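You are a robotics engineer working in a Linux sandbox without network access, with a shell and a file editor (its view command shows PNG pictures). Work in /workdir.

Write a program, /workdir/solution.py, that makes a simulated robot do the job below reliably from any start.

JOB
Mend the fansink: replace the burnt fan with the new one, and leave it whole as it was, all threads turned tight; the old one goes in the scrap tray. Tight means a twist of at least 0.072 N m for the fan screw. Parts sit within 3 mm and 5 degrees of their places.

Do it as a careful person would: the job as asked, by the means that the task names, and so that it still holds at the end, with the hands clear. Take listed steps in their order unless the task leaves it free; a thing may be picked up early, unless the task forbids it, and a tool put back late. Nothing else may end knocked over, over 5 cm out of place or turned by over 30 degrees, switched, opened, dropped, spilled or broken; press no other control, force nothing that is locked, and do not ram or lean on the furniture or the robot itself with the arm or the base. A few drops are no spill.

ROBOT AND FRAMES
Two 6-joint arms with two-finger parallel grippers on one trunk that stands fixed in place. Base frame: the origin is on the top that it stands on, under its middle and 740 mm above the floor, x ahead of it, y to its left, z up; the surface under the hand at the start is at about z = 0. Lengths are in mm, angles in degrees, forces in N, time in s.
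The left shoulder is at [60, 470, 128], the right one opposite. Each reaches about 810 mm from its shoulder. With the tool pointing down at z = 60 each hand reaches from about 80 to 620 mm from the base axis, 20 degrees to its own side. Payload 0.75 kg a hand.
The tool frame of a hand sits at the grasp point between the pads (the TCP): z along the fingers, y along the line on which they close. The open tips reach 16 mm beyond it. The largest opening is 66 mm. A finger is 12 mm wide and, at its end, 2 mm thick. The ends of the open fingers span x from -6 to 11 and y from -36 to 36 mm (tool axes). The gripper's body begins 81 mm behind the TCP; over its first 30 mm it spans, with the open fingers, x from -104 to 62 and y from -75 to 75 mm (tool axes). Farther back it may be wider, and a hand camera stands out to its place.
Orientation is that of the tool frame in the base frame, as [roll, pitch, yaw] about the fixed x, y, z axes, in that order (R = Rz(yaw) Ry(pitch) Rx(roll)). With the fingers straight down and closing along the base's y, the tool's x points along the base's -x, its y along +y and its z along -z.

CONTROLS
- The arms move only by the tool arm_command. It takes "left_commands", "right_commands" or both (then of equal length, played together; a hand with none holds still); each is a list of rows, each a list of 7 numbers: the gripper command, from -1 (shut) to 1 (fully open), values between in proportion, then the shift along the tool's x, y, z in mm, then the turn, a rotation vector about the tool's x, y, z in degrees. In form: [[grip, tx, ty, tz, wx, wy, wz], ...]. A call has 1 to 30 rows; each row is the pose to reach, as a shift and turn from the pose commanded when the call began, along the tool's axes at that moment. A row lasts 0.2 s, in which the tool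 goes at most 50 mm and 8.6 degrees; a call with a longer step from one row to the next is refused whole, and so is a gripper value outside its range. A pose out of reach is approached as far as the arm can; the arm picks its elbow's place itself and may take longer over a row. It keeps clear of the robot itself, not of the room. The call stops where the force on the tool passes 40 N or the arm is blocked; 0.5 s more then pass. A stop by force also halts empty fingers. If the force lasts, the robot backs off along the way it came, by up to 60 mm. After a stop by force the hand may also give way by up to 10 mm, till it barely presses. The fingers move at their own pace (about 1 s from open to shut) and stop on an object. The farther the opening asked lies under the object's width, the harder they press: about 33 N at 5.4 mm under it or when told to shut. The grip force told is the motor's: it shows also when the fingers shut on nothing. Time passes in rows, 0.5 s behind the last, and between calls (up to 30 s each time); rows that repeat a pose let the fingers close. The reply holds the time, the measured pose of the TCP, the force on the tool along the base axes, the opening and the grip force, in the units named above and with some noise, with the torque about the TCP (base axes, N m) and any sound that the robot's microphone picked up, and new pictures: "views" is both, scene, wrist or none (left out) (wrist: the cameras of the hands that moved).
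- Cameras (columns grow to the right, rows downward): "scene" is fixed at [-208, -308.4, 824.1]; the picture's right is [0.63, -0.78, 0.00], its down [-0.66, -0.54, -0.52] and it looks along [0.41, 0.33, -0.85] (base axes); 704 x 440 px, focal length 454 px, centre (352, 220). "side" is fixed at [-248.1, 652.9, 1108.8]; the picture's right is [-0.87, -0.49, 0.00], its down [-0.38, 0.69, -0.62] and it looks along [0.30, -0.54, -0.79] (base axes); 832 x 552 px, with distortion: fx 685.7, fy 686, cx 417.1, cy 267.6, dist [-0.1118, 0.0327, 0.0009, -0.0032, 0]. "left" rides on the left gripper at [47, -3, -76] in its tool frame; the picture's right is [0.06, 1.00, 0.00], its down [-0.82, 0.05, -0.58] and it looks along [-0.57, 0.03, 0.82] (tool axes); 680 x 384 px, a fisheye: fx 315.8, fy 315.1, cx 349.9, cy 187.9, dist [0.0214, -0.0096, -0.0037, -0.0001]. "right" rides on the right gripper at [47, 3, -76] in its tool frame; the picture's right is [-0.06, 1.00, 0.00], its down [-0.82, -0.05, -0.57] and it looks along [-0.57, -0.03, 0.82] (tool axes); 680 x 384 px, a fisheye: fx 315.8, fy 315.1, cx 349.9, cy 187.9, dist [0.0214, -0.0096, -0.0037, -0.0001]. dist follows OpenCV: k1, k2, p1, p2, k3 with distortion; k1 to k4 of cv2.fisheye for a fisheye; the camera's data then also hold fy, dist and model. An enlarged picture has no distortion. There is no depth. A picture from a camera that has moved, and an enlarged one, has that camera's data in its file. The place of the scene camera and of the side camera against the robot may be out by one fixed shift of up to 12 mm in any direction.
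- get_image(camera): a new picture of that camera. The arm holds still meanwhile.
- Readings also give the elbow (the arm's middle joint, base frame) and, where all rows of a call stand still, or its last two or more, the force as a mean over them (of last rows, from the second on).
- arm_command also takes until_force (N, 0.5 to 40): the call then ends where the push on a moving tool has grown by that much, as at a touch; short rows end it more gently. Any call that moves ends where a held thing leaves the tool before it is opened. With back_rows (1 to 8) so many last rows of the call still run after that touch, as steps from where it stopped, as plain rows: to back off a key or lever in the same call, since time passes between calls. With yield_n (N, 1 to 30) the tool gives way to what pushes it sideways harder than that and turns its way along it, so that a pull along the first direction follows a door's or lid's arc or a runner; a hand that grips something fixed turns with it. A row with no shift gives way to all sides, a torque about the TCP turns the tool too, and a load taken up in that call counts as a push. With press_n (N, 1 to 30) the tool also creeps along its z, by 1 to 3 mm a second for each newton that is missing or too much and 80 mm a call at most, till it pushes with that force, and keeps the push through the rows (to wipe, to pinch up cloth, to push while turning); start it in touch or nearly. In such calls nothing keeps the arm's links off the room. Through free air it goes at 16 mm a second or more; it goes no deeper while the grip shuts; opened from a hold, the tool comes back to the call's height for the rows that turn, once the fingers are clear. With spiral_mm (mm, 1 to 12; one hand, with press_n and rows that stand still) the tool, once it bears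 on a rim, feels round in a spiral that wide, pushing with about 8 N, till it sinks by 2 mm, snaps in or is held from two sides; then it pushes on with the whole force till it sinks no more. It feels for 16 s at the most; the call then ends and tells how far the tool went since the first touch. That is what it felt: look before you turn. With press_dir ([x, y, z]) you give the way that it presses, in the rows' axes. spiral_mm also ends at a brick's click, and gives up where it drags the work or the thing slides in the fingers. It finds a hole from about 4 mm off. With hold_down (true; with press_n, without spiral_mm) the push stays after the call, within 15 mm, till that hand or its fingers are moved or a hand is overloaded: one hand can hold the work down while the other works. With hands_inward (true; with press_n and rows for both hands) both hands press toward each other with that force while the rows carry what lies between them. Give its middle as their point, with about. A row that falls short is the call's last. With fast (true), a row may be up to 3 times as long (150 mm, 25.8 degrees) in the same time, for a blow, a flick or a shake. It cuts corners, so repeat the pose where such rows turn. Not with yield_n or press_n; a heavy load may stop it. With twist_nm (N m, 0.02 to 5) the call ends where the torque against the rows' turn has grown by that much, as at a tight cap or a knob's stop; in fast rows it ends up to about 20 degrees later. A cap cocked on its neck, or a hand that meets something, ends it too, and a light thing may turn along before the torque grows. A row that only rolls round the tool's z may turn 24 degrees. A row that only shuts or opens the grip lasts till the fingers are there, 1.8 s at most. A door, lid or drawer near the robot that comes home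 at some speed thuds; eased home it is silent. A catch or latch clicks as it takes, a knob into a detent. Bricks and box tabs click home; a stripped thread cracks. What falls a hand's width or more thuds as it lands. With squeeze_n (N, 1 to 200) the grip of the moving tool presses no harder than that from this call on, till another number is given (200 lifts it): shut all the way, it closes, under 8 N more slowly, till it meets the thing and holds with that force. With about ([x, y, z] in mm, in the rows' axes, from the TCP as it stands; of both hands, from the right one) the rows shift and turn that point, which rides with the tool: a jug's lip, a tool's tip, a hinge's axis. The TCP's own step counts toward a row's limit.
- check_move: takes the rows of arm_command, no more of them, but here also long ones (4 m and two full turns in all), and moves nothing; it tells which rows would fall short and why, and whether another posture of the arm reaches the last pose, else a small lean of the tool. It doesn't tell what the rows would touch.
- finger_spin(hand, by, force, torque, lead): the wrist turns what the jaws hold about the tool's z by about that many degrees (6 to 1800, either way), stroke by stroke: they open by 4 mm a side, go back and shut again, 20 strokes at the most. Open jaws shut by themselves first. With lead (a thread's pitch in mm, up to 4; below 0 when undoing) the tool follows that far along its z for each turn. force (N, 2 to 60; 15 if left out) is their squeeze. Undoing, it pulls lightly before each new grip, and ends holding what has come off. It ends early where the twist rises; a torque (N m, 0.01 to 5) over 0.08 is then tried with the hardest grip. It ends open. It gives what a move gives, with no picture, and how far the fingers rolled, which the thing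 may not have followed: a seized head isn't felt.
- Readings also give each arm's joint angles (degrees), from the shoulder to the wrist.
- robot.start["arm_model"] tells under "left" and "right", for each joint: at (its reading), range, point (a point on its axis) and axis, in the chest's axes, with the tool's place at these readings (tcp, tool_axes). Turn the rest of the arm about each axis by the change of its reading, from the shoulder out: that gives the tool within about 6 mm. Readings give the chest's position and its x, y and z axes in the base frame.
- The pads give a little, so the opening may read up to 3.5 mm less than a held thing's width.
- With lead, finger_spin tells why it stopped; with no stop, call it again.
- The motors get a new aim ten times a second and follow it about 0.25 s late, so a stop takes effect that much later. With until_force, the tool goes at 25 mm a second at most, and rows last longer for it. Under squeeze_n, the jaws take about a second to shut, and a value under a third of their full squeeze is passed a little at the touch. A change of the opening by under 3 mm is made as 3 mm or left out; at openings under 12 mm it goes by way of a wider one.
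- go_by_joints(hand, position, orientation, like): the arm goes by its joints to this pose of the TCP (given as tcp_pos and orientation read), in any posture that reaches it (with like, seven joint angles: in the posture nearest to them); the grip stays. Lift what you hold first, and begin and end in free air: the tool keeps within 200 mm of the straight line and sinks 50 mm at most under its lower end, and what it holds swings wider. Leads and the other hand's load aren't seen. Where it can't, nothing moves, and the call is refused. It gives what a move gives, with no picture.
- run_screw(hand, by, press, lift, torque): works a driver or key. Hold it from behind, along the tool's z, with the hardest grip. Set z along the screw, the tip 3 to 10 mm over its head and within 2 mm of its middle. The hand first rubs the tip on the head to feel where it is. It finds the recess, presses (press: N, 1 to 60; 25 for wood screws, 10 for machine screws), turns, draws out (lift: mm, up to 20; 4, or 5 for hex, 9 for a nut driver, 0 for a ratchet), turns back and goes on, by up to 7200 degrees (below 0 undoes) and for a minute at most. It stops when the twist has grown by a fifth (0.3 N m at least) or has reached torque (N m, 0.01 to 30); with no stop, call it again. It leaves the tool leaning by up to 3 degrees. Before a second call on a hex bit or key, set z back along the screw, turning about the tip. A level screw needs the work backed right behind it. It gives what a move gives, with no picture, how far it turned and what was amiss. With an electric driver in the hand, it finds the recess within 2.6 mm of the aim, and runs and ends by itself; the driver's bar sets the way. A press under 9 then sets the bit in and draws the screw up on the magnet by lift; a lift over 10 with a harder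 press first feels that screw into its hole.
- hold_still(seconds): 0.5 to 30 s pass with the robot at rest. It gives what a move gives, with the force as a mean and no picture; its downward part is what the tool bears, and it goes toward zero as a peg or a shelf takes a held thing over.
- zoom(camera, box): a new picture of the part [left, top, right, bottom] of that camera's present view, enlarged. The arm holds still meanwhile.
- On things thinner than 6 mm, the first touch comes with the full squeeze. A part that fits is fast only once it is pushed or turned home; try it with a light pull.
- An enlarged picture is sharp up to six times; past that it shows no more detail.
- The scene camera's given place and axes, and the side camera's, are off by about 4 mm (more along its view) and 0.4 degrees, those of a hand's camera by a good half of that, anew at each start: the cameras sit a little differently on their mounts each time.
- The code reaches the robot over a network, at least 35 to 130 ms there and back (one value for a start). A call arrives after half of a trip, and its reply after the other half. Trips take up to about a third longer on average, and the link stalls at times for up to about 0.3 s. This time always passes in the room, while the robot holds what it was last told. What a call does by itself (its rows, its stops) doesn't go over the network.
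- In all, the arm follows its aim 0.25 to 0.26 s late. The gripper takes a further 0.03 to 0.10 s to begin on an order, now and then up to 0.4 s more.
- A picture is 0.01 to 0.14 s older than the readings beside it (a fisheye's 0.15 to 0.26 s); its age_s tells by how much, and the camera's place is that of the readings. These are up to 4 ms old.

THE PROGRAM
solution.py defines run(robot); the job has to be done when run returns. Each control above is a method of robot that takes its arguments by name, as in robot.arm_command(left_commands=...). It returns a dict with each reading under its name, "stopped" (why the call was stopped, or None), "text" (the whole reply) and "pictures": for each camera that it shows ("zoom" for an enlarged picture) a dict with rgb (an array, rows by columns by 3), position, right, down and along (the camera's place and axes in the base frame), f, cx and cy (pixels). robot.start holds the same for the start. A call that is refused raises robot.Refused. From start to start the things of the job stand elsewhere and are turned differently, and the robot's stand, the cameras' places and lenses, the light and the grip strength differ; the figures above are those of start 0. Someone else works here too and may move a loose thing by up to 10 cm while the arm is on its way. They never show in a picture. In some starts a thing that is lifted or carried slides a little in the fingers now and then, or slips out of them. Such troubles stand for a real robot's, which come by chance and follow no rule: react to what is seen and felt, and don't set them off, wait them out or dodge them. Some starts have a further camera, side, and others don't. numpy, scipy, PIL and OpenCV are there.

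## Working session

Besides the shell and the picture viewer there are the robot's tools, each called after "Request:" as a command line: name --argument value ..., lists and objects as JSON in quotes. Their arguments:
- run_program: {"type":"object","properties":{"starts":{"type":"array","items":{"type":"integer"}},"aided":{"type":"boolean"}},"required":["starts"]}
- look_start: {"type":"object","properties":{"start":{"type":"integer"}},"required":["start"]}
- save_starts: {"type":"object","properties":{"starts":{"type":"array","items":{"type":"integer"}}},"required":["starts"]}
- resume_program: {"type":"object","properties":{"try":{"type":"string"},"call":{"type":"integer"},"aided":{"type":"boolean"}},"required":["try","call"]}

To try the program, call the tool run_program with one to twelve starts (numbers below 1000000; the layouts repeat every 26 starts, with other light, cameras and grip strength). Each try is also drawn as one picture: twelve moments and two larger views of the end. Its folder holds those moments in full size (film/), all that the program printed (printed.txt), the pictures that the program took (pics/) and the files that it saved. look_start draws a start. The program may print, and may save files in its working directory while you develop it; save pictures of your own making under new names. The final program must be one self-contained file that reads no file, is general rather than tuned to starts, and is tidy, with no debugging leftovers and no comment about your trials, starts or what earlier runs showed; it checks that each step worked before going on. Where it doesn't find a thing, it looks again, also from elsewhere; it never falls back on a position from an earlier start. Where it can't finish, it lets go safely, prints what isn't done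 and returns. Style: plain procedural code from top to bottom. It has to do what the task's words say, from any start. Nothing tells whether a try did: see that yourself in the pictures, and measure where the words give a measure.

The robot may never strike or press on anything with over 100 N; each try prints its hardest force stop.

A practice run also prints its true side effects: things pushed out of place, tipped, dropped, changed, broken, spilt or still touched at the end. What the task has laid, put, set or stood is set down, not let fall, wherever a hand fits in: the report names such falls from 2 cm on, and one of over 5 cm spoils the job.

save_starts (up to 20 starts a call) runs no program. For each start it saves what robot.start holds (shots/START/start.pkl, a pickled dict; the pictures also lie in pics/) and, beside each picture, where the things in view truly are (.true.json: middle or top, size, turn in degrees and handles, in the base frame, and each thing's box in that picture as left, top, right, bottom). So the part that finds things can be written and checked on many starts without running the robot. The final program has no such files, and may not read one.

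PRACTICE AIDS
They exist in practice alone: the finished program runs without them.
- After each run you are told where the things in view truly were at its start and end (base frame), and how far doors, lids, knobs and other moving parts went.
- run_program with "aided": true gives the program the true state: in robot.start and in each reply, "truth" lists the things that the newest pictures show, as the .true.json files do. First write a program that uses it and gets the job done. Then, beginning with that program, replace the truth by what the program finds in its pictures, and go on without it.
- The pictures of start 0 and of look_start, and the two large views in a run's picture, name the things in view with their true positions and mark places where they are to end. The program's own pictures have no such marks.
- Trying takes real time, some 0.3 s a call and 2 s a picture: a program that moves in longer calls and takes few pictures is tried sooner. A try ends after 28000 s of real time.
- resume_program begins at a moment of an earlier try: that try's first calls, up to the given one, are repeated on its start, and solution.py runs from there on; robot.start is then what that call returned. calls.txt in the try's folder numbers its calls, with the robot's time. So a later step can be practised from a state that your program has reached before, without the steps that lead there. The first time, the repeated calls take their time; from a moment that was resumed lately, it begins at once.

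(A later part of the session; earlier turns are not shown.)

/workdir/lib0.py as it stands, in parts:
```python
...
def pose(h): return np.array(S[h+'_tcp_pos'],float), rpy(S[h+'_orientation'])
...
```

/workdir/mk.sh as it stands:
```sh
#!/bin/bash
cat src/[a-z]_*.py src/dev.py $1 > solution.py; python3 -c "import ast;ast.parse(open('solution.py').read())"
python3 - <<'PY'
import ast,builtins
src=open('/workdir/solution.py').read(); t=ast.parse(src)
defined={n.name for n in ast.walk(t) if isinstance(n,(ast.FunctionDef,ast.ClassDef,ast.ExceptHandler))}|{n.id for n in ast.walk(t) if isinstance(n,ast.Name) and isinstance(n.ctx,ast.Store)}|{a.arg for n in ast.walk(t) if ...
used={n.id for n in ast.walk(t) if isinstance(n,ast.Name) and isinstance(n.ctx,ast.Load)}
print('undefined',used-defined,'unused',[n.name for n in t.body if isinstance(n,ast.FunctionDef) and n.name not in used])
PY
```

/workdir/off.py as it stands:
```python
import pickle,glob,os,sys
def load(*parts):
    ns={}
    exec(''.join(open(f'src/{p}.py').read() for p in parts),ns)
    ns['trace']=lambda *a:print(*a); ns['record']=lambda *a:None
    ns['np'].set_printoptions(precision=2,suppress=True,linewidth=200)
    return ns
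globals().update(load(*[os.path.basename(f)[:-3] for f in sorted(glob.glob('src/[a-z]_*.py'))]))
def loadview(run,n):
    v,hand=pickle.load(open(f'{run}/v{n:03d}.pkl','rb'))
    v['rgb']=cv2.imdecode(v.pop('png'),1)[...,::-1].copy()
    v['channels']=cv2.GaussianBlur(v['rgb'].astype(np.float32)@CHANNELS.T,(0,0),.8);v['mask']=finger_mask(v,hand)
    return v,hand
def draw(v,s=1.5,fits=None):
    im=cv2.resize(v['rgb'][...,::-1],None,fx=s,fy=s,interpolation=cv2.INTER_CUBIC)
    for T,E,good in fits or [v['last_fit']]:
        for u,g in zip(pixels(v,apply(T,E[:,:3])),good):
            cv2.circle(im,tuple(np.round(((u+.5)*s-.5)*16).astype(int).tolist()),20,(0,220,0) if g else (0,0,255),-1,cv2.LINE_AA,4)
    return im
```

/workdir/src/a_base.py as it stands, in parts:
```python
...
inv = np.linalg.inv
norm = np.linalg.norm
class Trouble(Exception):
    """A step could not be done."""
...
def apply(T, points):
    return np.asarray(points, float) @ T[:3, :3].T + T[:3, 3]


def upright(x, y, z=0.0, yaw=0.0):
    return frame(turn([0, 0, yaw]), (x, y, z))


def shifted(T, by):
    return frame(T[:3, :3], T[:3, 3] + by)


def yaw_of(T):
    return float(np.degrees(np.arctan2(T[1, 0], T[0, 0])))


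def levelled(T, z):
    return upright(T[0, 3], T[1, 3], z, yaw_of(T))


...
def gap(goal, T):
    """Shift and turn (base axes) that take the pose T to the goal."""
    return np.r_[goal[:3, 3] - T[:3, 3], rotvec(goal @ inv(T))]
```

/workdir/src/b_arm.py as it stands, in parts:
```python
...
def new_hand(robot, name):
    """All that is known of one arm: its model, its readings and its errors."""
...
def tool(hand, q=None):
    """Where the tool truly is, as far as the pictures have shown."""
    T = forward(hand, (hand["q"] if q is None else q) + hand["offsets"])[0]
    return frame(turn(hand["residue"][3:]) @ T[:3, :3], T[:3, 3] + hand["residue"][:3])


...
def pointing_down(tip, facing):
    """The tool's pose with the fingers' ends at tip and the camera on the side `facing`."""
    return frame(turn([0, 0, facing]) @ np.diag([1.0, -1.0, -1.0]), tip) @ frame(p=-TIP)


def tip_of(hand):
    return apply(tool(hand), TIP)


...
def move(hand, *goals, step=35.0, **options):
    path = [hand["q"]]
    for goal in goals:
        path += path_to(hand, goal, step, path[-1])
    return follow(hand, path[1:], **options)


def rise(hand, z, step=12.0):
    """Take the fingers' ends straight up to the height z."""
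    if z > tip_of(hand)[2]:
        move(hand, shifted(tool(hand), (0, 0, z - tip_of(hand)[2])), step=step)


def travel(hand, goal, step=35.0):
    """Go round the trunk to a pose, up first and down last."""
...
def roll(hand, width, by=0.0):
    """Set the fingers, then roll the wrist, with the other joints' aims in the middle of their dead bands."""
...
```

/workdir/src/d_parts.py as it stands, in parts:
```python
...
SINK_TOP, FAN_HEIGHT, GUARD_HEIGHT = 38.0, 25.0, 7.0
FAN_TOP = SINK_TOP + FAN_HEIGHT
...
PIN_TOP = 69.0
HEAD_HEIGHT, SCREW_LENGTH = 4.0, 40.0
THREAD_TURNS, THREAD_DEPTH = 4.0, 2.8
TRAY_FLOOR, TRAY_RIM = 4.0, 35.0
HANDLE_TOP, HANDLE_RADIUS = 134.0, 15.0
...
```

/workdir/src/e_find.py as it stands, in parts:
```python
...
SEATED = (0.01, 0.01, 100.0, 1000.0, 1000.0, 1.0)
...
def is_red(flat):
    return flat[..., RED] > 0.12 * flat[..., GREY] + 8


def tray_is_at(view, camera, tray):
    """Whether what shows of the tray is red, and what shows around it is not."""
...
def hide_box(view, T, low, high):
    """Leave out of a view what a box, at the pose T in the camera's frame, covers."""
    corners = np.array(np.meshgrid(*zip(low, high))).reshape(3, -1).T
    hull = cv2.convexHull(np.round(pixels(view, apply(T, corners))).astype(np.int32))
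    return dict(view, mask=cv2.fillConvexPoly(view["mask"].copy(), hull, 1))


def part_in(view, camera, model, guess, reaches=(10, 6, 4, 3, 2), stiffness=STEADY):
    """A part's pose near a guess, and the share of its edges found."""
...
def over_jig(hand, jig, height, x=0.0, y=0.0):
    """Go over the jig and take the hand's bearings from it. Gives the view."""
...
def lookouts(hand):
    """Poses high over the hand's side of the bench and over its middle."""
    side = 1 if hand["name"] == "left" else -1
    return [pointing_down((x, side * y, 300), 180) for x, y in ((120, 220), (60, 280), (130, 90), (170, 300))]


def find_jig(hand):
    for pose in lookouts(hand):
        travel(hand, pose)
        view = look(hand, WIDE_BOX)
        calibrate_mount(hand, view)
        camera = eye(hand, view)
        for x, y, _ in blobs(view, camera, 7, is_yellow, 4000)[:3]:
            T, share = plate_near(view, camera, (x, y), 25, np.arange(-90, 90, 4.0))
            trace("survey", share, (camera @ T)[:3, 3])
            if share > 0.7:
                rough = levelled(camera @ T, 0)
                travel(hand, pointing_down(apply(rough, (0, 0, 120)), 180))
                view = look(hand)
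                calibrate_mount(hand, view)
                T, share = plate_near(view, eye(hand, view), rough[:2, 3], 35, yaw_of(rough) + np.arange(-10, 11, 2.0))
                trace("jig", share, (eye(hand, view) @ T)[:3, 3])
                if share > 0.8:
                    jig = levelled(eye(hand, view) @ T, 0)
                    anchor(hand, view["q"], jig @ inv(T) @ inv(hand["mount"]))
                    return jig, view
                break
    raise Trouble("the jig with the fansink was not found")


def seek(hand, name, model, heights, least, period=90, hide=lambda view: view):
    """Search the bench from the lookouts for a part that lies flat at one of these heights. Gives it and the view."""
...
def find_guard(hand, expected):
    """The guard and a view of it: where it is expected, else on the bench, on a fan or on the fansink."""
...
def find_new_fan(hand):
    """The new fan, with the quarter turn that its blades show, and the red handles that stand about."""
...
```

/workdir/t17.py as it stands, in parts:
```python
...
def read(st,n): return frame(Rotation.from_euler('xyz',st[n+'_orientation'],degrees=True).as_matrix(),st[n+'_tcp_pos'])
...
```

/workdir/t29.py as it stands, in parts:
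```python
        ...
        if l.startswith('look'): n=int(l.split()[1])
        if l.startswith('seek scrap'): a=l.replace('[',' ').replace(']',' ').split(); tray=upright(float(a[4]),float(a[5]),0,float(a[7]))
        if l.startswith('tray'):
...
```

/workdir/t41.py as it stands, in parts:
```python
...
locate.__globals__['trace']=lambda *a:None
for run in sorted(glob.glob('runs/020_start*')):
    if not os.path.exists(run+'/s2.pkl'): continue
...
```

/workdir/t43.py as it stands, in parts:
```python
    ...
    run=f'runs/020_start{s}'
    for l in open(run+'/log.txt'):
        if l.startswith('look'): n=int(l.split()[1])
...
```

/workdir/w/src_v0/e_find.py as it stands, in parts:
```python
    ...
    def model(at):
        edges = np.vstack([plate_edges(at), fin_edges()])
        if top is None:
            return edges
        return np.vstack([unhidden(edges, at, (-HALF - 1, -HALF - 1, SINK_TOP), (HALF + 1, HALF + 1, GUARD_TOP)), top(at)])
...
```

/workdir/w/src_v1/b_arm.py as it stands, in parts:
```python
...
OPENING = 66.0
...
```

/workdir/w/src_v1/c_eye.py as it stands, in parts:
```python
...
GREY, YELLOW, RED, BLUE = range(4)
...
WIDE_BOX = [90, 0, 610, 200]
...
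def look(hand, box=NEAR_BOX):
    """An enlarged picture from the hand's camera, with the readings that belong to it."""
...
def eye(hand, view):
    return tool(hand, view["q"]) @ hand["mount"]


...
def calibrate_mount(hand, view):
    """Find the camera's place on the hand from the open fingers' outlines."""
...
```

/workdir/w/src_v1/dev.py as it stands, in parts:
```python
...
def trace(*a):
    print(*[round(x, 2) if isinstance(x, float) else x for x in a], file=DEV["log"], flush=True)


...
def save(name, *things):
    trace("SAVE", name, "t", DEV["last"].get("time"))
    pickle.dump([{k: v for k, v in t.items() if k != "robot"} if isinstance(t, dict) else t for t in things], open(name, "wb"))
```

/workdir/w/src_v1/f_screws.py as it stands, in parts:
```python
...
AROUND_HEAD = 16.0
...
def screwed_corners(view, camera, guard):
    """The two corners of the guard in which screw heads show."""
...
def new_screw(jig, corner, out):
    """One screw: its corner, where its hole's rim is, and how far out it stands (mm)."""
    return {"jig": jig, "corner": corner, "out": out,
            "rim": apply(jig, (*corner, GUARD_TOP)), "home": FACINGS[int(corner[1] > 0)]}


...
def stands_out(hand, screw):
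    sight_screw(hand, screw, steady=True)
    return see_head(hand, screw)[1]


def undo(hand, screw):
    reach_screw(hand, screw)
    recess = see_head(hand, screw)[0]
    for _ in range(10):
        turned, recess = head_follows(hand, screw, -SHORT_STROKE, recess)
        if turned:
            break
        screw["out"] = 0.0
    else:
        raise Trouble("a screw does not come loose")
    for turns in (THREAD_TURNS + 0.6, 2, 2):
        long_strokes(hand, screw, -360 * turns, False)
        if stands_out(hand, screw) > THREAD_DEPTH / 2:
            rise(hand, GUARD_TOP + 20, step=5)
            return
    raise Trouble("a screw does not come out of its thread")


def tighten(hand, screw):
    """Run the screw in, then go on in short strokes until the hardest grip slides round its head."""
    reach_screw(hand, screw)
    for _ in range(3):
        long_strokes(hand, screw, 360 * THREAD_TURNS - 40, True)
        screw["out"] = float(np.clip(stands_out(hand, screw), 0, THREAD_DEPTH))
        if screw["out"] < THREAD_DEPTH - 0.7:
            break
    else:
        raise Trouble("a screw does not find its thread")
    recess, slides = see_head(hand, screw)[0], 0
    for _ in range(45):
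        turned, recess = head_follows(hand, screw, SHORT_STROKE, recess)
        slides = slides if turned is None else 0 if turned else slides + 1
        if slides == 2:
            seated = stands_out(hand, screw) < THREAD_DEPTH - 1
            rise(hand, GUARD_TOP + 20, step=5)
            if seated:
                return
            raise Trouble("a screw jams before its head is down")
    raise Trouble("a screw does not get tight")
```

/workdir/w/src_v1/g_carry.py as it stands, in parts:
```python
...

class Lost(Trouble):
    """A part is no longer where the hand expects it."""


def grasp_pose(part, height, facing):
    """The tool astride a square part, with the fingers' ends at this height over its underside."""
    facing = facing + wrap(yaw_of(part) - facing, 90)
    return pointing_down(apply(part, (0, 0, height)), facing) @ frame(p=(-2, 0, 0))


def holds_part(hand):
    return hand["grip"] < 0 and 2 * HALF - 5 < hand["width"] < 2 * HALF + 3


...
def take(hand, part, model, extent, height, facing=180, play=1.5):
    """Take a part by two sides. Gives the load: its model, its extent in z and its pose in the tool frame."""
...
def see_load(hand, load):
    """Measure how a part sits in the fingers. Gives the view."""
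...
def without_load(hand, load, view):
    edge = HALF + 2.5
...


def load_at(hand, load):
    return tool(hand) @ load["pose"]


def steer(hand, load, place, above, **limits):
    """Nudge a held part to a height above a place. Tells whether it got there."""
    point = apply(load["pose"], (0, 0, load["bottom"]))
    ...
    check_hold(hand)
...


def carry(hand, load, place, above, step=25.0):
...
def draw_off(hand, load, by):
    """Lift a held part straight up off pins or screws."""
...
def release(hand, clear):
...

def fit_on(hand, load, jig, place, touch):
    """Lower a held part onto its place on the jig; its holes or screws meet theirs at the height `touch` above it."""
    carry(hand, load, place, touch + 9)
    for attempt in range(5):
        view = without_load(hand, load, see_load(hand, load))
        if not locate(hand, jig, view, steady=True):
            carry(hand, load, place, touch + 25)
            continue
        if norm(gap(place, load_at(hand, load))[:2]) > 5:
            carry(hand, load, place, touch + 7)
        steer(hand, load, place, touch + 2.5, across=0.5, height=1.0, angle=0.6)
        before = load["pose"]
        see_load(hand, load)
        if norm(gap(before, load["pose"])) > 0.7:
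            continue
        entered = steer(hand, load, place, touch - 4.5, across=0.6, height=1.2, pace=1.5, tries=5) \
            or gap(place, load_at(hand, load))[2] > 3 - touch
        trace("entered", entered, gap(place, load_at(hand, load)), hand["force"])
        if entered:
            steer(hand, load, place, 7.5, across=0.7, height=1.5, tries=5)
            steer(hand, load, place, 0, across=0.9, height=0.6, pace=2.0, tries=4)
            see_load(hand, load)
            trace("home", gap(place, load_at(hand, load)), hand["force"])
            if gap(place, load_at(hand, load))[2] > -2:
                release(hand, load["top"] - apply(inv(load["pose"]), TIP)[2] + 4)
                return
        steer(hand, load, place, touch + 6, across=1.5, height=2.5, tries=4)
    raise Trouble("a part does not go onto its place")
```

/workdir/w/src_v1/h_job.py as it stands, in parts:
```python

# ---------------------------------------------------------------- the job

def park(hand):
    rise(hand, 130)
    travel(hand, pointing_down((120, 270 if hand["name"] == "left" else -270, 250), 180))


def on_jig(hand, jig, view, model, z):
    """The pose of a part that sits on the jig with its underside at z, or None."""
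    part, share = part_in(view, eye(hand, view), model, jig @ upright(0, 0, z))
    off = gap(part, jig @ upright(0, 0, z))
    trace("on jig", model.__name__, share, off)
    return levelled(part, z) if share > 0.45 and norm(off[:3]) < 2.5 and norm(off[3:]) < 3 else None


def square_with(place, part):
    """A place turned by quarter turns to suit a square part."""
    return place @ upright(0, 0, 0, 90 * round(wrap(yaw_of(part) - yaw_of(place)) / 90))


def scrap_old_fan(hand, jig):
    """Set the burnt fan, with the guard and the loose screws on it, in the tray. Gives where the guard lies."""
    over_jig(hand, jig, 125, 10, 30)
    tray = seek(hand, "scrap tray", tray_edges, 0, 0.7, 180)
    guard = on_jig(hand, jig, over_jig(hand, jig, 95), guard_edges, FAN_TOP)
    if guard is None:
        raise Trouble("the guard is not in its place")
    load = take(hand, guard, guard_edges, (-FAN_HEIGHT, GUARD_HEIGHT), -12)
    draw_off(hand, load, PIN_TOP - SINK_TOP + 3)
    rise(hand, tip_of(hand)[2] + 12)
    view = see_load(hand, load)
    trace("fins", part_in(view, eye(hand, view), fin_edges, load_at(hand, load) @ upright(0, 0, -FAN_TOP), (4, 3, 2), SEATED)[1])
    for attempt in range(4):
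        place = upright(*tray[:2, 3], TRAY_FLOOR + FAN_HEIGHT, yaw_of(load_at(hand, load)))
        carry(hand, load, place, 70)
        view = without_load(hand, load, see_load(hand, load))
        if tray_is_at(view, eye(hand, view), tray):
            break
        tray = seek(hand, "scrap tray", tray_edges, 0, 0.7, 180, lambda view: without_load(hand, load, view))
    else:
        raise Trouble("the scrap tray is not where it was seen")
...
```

```bash
cd /workdir && python3 - <<'E'
def sub(f,old,new):
    s=open('src/'+f).read(); assert old in s,(f,old); open('src/'+f,'w').write(s.replace(old,new))
def between(f,a,b,new):
    s=open('src/'+f).read(); i=s.index(a); j=s.index(b,i) if b else len(s); open('src/'+f,'w').write(s[:i]+new+s[j:])
sub('e_find.py','return flat[..., RED] > 0.12 * flat[..., GREY] + 8','return (flat[..., RED] > 0.12 * flat[..., GREY] + 8) & (flat[..., RED] > 1.25 * flat[..., YELLOW])')
sub('g_carry.py','def holds_part(','''def room_for(grasp, handles):
    """How far the gripper's body stays from the trunk, from upright handles and from the bench's far half."""
    posts = np.array([(0, 0, TRUNK_RADIUS)] + [(x, y, HANDLE_RADIUS) for x, y in handles])
    beside = np.abs(apply(inv(grasp), posts)[:, :2] - BODY_MIDDLE) - BODY_HALF
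    ahead = apply(grasp, (*BODY_MIDDLE, 0))[0] + np.abs(grasp[0, :2]) @ BODY_HALF
    return min(*(norm(np.maximum(beside, 0), axis=1) + np.minimum(beside.max(1), 0) - posts[:, 2]), FREE_UP_TO - ahead)


def best_facing(part, place, handles):
    """The facing with which to take a part so that the hand has room, and can turn it into its place."""
    def merit(at_place):
        at_part = (at_place + yaw_of(part) - yaw_of(place)) % 360
        room = room_for(grasp_pose(part, 0, at_part), handles)
        return min(room, 20) - abs(at_place - 180) / 30 - abs(at_part - 180) ** 2 / 2000, at_part
    return max(merit(yaw_of(place) % 90 + k * 90) for k in range(4) if 80 < yaw_of(place) % 90 + k * 90 < 280)[1]


def holds_part(''')
sub('g_carry.py','class Lost(Trouble):','''BODY_MIDDLE, BODY_HALF = np.array([-21.0, 0.0]), np.array([83.0, 75.0])    # the gripper's body in the tool frame
TRUNK_RADIUS = 20.0
FREE_UP_TO = 300.0                     # further ahead stand the leaflets


class Lost(Trouble):''')
open('src/h_job.py','w').write('''

# ---------------------------------------------------------------- the job

def clear_the_bench(hand):
    """Rise over all that stands on the bench, drawing the hand in where the arm would not reach so high."""
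    shoulder = hand["points"][0][:2]
    out = tip_of(hand)[:2] - shoulder
    move(hand, pointing_down((*(shoulder + out * min(1, 420 / norm(out))), 310), 180), step=25)


def park(hand):
    rise(hand, 130)
    travel(hand, pointing_down((120, 270 if hand["name"] == "left" else -270, 250), 180))


def let_go(hand):
    """Lower what the hand holds until it rests, open the fingers and take them away."""
    if holds_part(hand):
        move(hand, shifted(tool(hand), (0, 0, -tip_of(hand)[2])), step=4, until_force=12)
    roll(hand, OPENING if hand["width"] > 20 else AROUND_HEAD)
    rise(hand, tip_of(hand)[2] + 30, step=6)
    park(hand)


def on_jig(hand, jig, model, z):
    """Look whether a part sits straight on the jig with its underside at z. Gives its pose, or None, and the view."""
    for height in (95, 112):
        view = over_jig(hand, jig, height)
        part, share = part_in(view, eye(hand, view), model, jig @ upright(0, 0, z), (8, 5, 3, 2, 2))
        off = gap(part, jig @ upright(0, 0, z))
        trace("on jig", model.__name__, share, off)
        if share > 0.5 and norm(off[:3]) < 2.5 and norm(off[3:]) < 3:
            return levelled(part, z), view
    return None, view


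def undo_screws(hand, jig):
    """Turn both screws out of their threads; they stay in their holes. Gives their corners."""
    guard, view = on_jig(hand, jig, guard_edges, FAN_TOP)
    if guard is None:
        raise Trouble("no fansink sits in the jig")
    corners = screwed_corners(view, eye(hand, view), guard)
    for corner in corners:
        undo(hand, new_screw(jig, corner, 0.0))
    return corners


def carry_to_tray(hand, load, tray):
    """Set a load down in the middle of the tray. Gives the tray's pose."""
    for _ in range(4):
        place = upright(*tray[:2, 3], TRAY_FLOOR - load["bottom"], yaw_of(load_at(hand, load)))
        carry(hand, load, place, 70)
        view = without_load(hand, load, see_load(hand, load))
        if tray_is_at(view, eye(hand, view), tray):
            carry(hand, load, place, 10, step=12)
            see_load(hand, load)
            steer(hand, load, place, -2, across=3, height=1.0, angle=1.0, tries=3)
            trace("set down", gap(place, load_at(hand, load)), hand["force"])
            release(hand, 22)
            return tray
        tray = seek(hand, "scrap tray", tray_edges, (0,), 0.7, 180, lambda view: without_load(hand, load, view))[0]
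    raise Trouble("the scrap tray is not where it was seen")


def scrap_old_fan(hand, jig):
    """Set the burnt fan, with the guard and the loose screws on it, in the tray. Gives where the guard lies."""
    over_jig(hand, jig, 125, 10, 30)
    tray = seek(hand, "scrap tray", tray_edges, (0,), 0.7, 180)[0]
    guard = on_jig(hand, jig, guard_edges, FAN_TOP)[0]
    if guard is None:
        raise Trouble("the guard is not in its place")
    for _ in range(4):
        try:
            load = take(hand, guard, guard_edges, (-FAN_HEIGHT, GUARD_HEIGHT), -12)
            draw_off(hand, load, PIN_TOP - SINK_TOP + 3)
            rise(hand, PIN_TOP + 28)
            view = see_load(hand, load)
            under = load_at(hand, load) @ upright(0, 0, -FAN_TOP)
            if part_in(view, eye(hand, view), fin_edges, under, (4, 3, 2), SEATED)[1] > 0.6:
                raise Trouble("the heat sink comes up with the burnt fan")
            tray = carry_to_tray(hand, load, tray)
        except Lost as trouble:
            trace("LOST", trouble)
            back_off(hand)
        guard = find_guard(hand, upright(*tip_of(hand)[:2], FAN_HEIGHT + TRAY_FLOOR))[0]
        if guard[2, 3] < FAN_HEIGHT - 5:
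            raise Trouble("the guard has fallen off the burnt fan")
        if (np.abs(apply(inv(tray), guard[:3, 3])) < (45, 30, TRAY_RIM)).all():
            return guard
    raise Trouble("the burnt fan does not get into the tray")


def fit_new_fan(hand, jig):
    """Put the new fan on the heat sink's pins, the same way round as the old one. Gives its pose there."""
    view = over_jig(hand, jig, 95)
    if part_in(view, eye(hand, view), fin_edges, jig, (4, 3, 2), SEATED)[1] < 0.7:
        raise Trouble("the heat sink does not sit in its jig")
    place = jig @ upright(0, 0, SINK_TOP)
    for _ in range(5):
        try:
            roll(hand, OPENING)
            fan, handles = find_new_fan(hand)
            load = take(hand, fan, fan_edges, (0, FAN_HEIGHT), 13, best_facing(fan, place, handles))
            rise(hand, PIN_TOP + 28)
            fit_on(hand, load, jig, place, PIN_TOP - SINK_TOP)
        except Lost as trouble:
            trace("LOST", trouble)
            back_off(hand)
        fan = on_jig(hand, jig, fan_edges, SINK_TOP)[0]
        if fan is not None:
            return fan
    raise Trouble("the new fan does not get onto the heat sink")


def return_guard(hand, jig, guard, fan, corners):
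    """Lift the guard, with the screws hanging in it, off the burnt fan and onto the new one."""
    for _ in range(4):
        try:
            guard, view = find_guard(hand, guard)
            guard = guard @ upright(0, 0, 0, -90 * round(yaw_of(guard) / 90))
            if (screwed_corners(view, eye(hand, view), guard) != corners).any():
                guard = guard @ upright(0, 0, 0, 90 if yaw_of(guard) < 0 else -90)
            place = shifted(fan, (0, 0, FAN_HEIGHT))
            load = take(hand, guard, guard_edges, (0, GUARD_HEIGHT), 2.2, best_facing(guard, place, []), play=0.6)
            draw_off(hand, load, 30)
            fit_on(hand, load, jig, place, SCREW_LENGTH - GUARD_HEIGHT)
        except Lost as trouble:
            trace("LOST", trouble)
            back_off(hand)
        if on_jig(hand, jig, guard_edges, FAN_TOP)[0] is not None:
            return
    raise Trouble("the guard does not get onto the new fan")


def tighten_screws(hand, jig, corners):
    over_jig(hand, jig, 110)
    for corner in corners:
        tighten(hand, new_screw(jig, corner, THREAD_DEPTH))
    roll(hand, OPENING)
    if on_jig(hand, jig, guard_edges, FAN_TOP)[0] is None:
        raise Trouble("the fansink does not sit straight in its jig")


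def run(robot):
    left, right = new_hand(robot, "left"), new_hand(robot, "right")
    to_do = ["undo the screws", "put the burnt fan in the scrap tray", "fit the new fan", "put the guard back",
             "tighten the screws"]
    try:
        clear_the_bench(left)
        clear_the_bench(right)
        travel(left, lookouts(left)[0])
        calibrate_mount(left, look(left, WIDE_BOX))
        jig = find_jig(right)
        corners = undo_screws(right, jig)
        to_do.pop(0)
        park(right)
        save("s1.pkl", left, right, jig, corners)
        guard = scrap_old_fan(left, jig)
        to_do.pop(0)
        park(left)
        save("s2.pkl", left, right, jig, corners, guard)
        fan = fit_new_fan(right, jig)
        to_do.pop(0)
        park(right)
        save("s3.pkl", left, right, jig, corners, guard, fan)
        return_guard(left, jig, guard, fan, corners)
        to_do.pop(0)
        park(left)
        save("s4.pkl", left, right, jig, corners)
        tighten_screws(right, jig, corners)
        park(right)
        print("The fansink is mended.")
    except (Trouble, robot.Refused) as trouble:
        trace("TROUBLE", trouble)
        print(f"Stopped: {trouble}. Not done: {', '.join(to_do)}.")
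        for hand in (left, right):
            try:
                let_go(hand)
            except (Trouble, robot.Refused) as trouble:
                print(f"The {hand['name']} hand could not be taken away: {trouble}.")
''')
sub('e_find.py','                    return jig, view\n','                    return jig\n')
sub('g_carry.py','def fit_on(','''def back_off(hand):
    """Take the empty hand up and open it."""
    rise(hand, 115)
    roll(hand, OPENING)


def fit_on(''')
sub('f_screws.py','''        if stands_out(hand, screw) > THREAD_DEPTH / 2:''','''        if stands_out(hand, screw) > THREAD_DEPTH - 0.3:''')
sub('f_screws.py','''seated = stands_out(hand, screw) < THREAD_DEPTH - 1''','''seated = stands_out(hand, screw) < THREAD_DEPTH / 2''')
E
./mk.sh; cat > t44.py <<'E'
from off import *
for run in sorted(glob.glob('runs/020_start*')):
    for l in open(run+'/log.txt'):
        if l.startswith('look'): n=int(l.split()[1])
        if l.startswith('seek scrap'): a=l.replace('[',' ').replace(']',' ').split(); tray=upright(float(a[4]),float(a[5]),0,float(a[7]))
        if l.startswith('tray'):
            v,h=loadview(run,n); held=inv(pointing_down((0,0,0),180))@upright(-2,0,12)
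            m=hide_box(v,inv(h['mount'])@held,(-33,-33,-26),(33,33,11))
            print(tray_is_at(m,eye(h,v),tray),end=' ')
for x,y,yaw in ((69,-186,-1),(107,-288,43),(127,-157,-141),(67,-250,0),(67,-250,180),(220,-200,10),(220,-200,170),(134,-119,-1),(114,-269,128),(40,-120,80)):
    for jy in (0.3,-0.3):
        part=upright(x,y,0,yaw); place=upright(110,0,38,jy); f=best_facing(part,place,[(-10,-233)])
        print((x,y,yaw),round(f),round((f-yaw+jy)%360),round(room_for(grasp_pose(part,0,f),[(-10,-233)])),end=' | ')
    print()
E
python3 t44.py
```

```text
undefined set() unused ['run']
tray is at 1312 594 1.0 0.0
True tray is at 1300 789 1.0 0.0
True tray is at 1122 392 1.0 0.0
True tray is at 1269 488 1.0 0.0
True tray is at 1155 517 1.0 0.0
True tray is at 1159 489 1.0 0.0
True tray is at 1368 688 1.0 0.0
True tray is at 1352 508 1.0 0.0
True tray is at 1336 519 1.0 0.0
True (69, -186, -1) 179 180 3 | (69, -186, -1) 179 180 3 | 
(107, -288, 43) 223 180 30 | (107, -288, 43) 223 180 30 | 
(127, -157, -141) 129 270 48 | (127, -157, -141) 129 270 48 | 
(67, -250, 0) 180 180 2 | (67, -250, 0) 180 180 2 | 
(67, -250, 180) 270 90 -13 | (67, -250, 180) 90 270 -13 | 
(220, -200, 10) 280 270 -4 | (220, -200, 10) 280 270 -4 | 
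(220, -200, 170) 350 180 8 | (220, -200, 170) 350 180 8 | 
(134, -119, -1) 179 180 59 | (134, -119, -1) 179 180 59 | 
(114, -269, 128) 218 90 19 | (114, -269, 128) 218 90 19 | 
(40, -120, 80) 170 90 16 | (40, -120, 80) 170 90 16 | 
```

```bash
cd /workdir && cat > t45.py <<'E'
from off import *
import json
for s in sorted(int(d) for d in os.listdir('shots') if d.isdigit()):
    T={}
    for f in glob.glob(f'shots/{s}/pics/*.true.json'):
        d=json.load(open(f))
        for t in (d if isinstance(d,list) else d.get('things',d)):
            if 'centre' in t: T[t['name']]=t
    if 'new fan' not in T: print(s,'?'); continue
    x,y,_=T['new fan']['centre']; jy=T['burnt fan']['centre'][1]; part=upright(x,y,0,T['new fan']['yaw']+90); place=upright(110,jy,38,0.1)
    H=[(-10,jy-233)]; f=best_facing(part,place,H)
    print(s,(int(x),int(y)),'g',round(f),'p',round((f-yaw_of(part))%360),'room',round(room_for(grasp_pose(part,0,f),H)),end=' | ')
E
python3 t45.py
```

```text
0 (69, -186) g 179 p 180 room 14 | 1 (99, -233) g 196 p 90 room 44 | 2 (107, -288) g 223 p 180 room 30 | 3 (150, -161) g 247 p 90 room 40 | 4 (127, -157) g 129 p 270 room 48 | 6 (99, -296) g 186 p 90 room 27 | 7 (162, -193) g 192 p 180 room 19 | 8 (91, -159) g 175 p 180 room 20 | 9 (127, -178) g 131 p 180 room 47 | 10 (134, -285) g 243 p 180 room 39 | 11 (114, -269) g 218 p 90 room 19 | 12 (165, -188) g 249 p 90 room 27 | 13 (112, -232) g 134 p 180 room 13 | 16 (134, -119) g 179 p 180 room 59 | 17 (176, -150) g 65 p 90 room 31 | 19 (67, -248) g 164 p 90 room 3 | 21 (142, -141) g 211 p 180 room 29 | 22 (124, -143) g 151 p 180 room 47 | 23 (153, -171) g 262 p 90 room 58 | 24 (85, -207) g 205 p 180 room 22 | 25 (161, -246) g 40 p 180 room 33 | 26 (69, -186) g 179 p 180 room 14 | 31 (117, -168) g 112 p 270 room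 52 | 
```

```bash
cd /workdir && python3 - <<'E'
def sub(f,old,new):
    s=open('src/'+f).read(); assert old in s,(f,old); open('src/'+f,'w').write(s.replace(old,new))
def between(f,a,b,new):
    s=open('src/'+f).read(); i=s.index(a); j=s.index(b,i) if b else len(s); open('src/'+f,'w').write(s[:i]+new+s[j:])
between('g_carry.py','def best_facing(','def holds_part(','''def plan_grasp(part, place, turns, handles):
    """The facing with which to take a part, and its place: turned by one of `turns` only where room is lacking."""
    plans = []
    for extra in (0, *turns):
        for at_place in (90, 180, 270):
            facing = (at_place + yaw_of(part) - extra) % 360
            room = room_for(grasp_pose(part, 0, facing), handles)
            awkward = abs(at_place - 180) / 30 + (facing - 180) ** 2 / 2000 + 40 * bool(extra)
            plans.append((min(room, 20) + 10 * min(room, 0) - awkward, facing, extra))
    _, facing, extra = max(plans)
    trace("plan", facing, extra, yaw_of(part))
    return facing, place @ upright(0, 0, 0, extra)


''')
sub('h_job.py','''    place = jig @ upright(0, 0, SINK_TOP)
    for _ in range(5):''','''    for _ in range(5):''')
sub('h_job.py','''            load = take(hand, fan, fan_edges, (0, FAN_HEIGHT), 13, best_facing(fan, place, handles))
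''','''            facing, place = plan_grasp(fan, jig @ upright(0, 0, SINK_TOP), (90, 180, 270), handles)
            load = take(hand, fan, fan_edges, (0, FAN_HEIGHT), 13, facing)
''')
sub('h_job.py','''            place = shifted(fan, (0, 0, FAN_HEIGHT))
            load = take(hand, guard, guard_edges, (0, GUARD_HEIGHT), 2.2, best_facing(guard, place, []), play=0.6)
''','''            facing, place = plan_grasp(guard, shifted(fan, (0, 0, FAN_HEIGHT)), (180,), [])
            load = take(hand, guard, guard_edges, (0, GUARD_HEIGHT), 2.2, facing, play=0.6)
''')
sub('g_carry.py','facing = (at_place + yaw_of(part) - extra) % 360','facing = (at_place + yaw_of(part) - extra) % 360')
E
./mk.sh
```

```text
undefined set() unused ['run']
```

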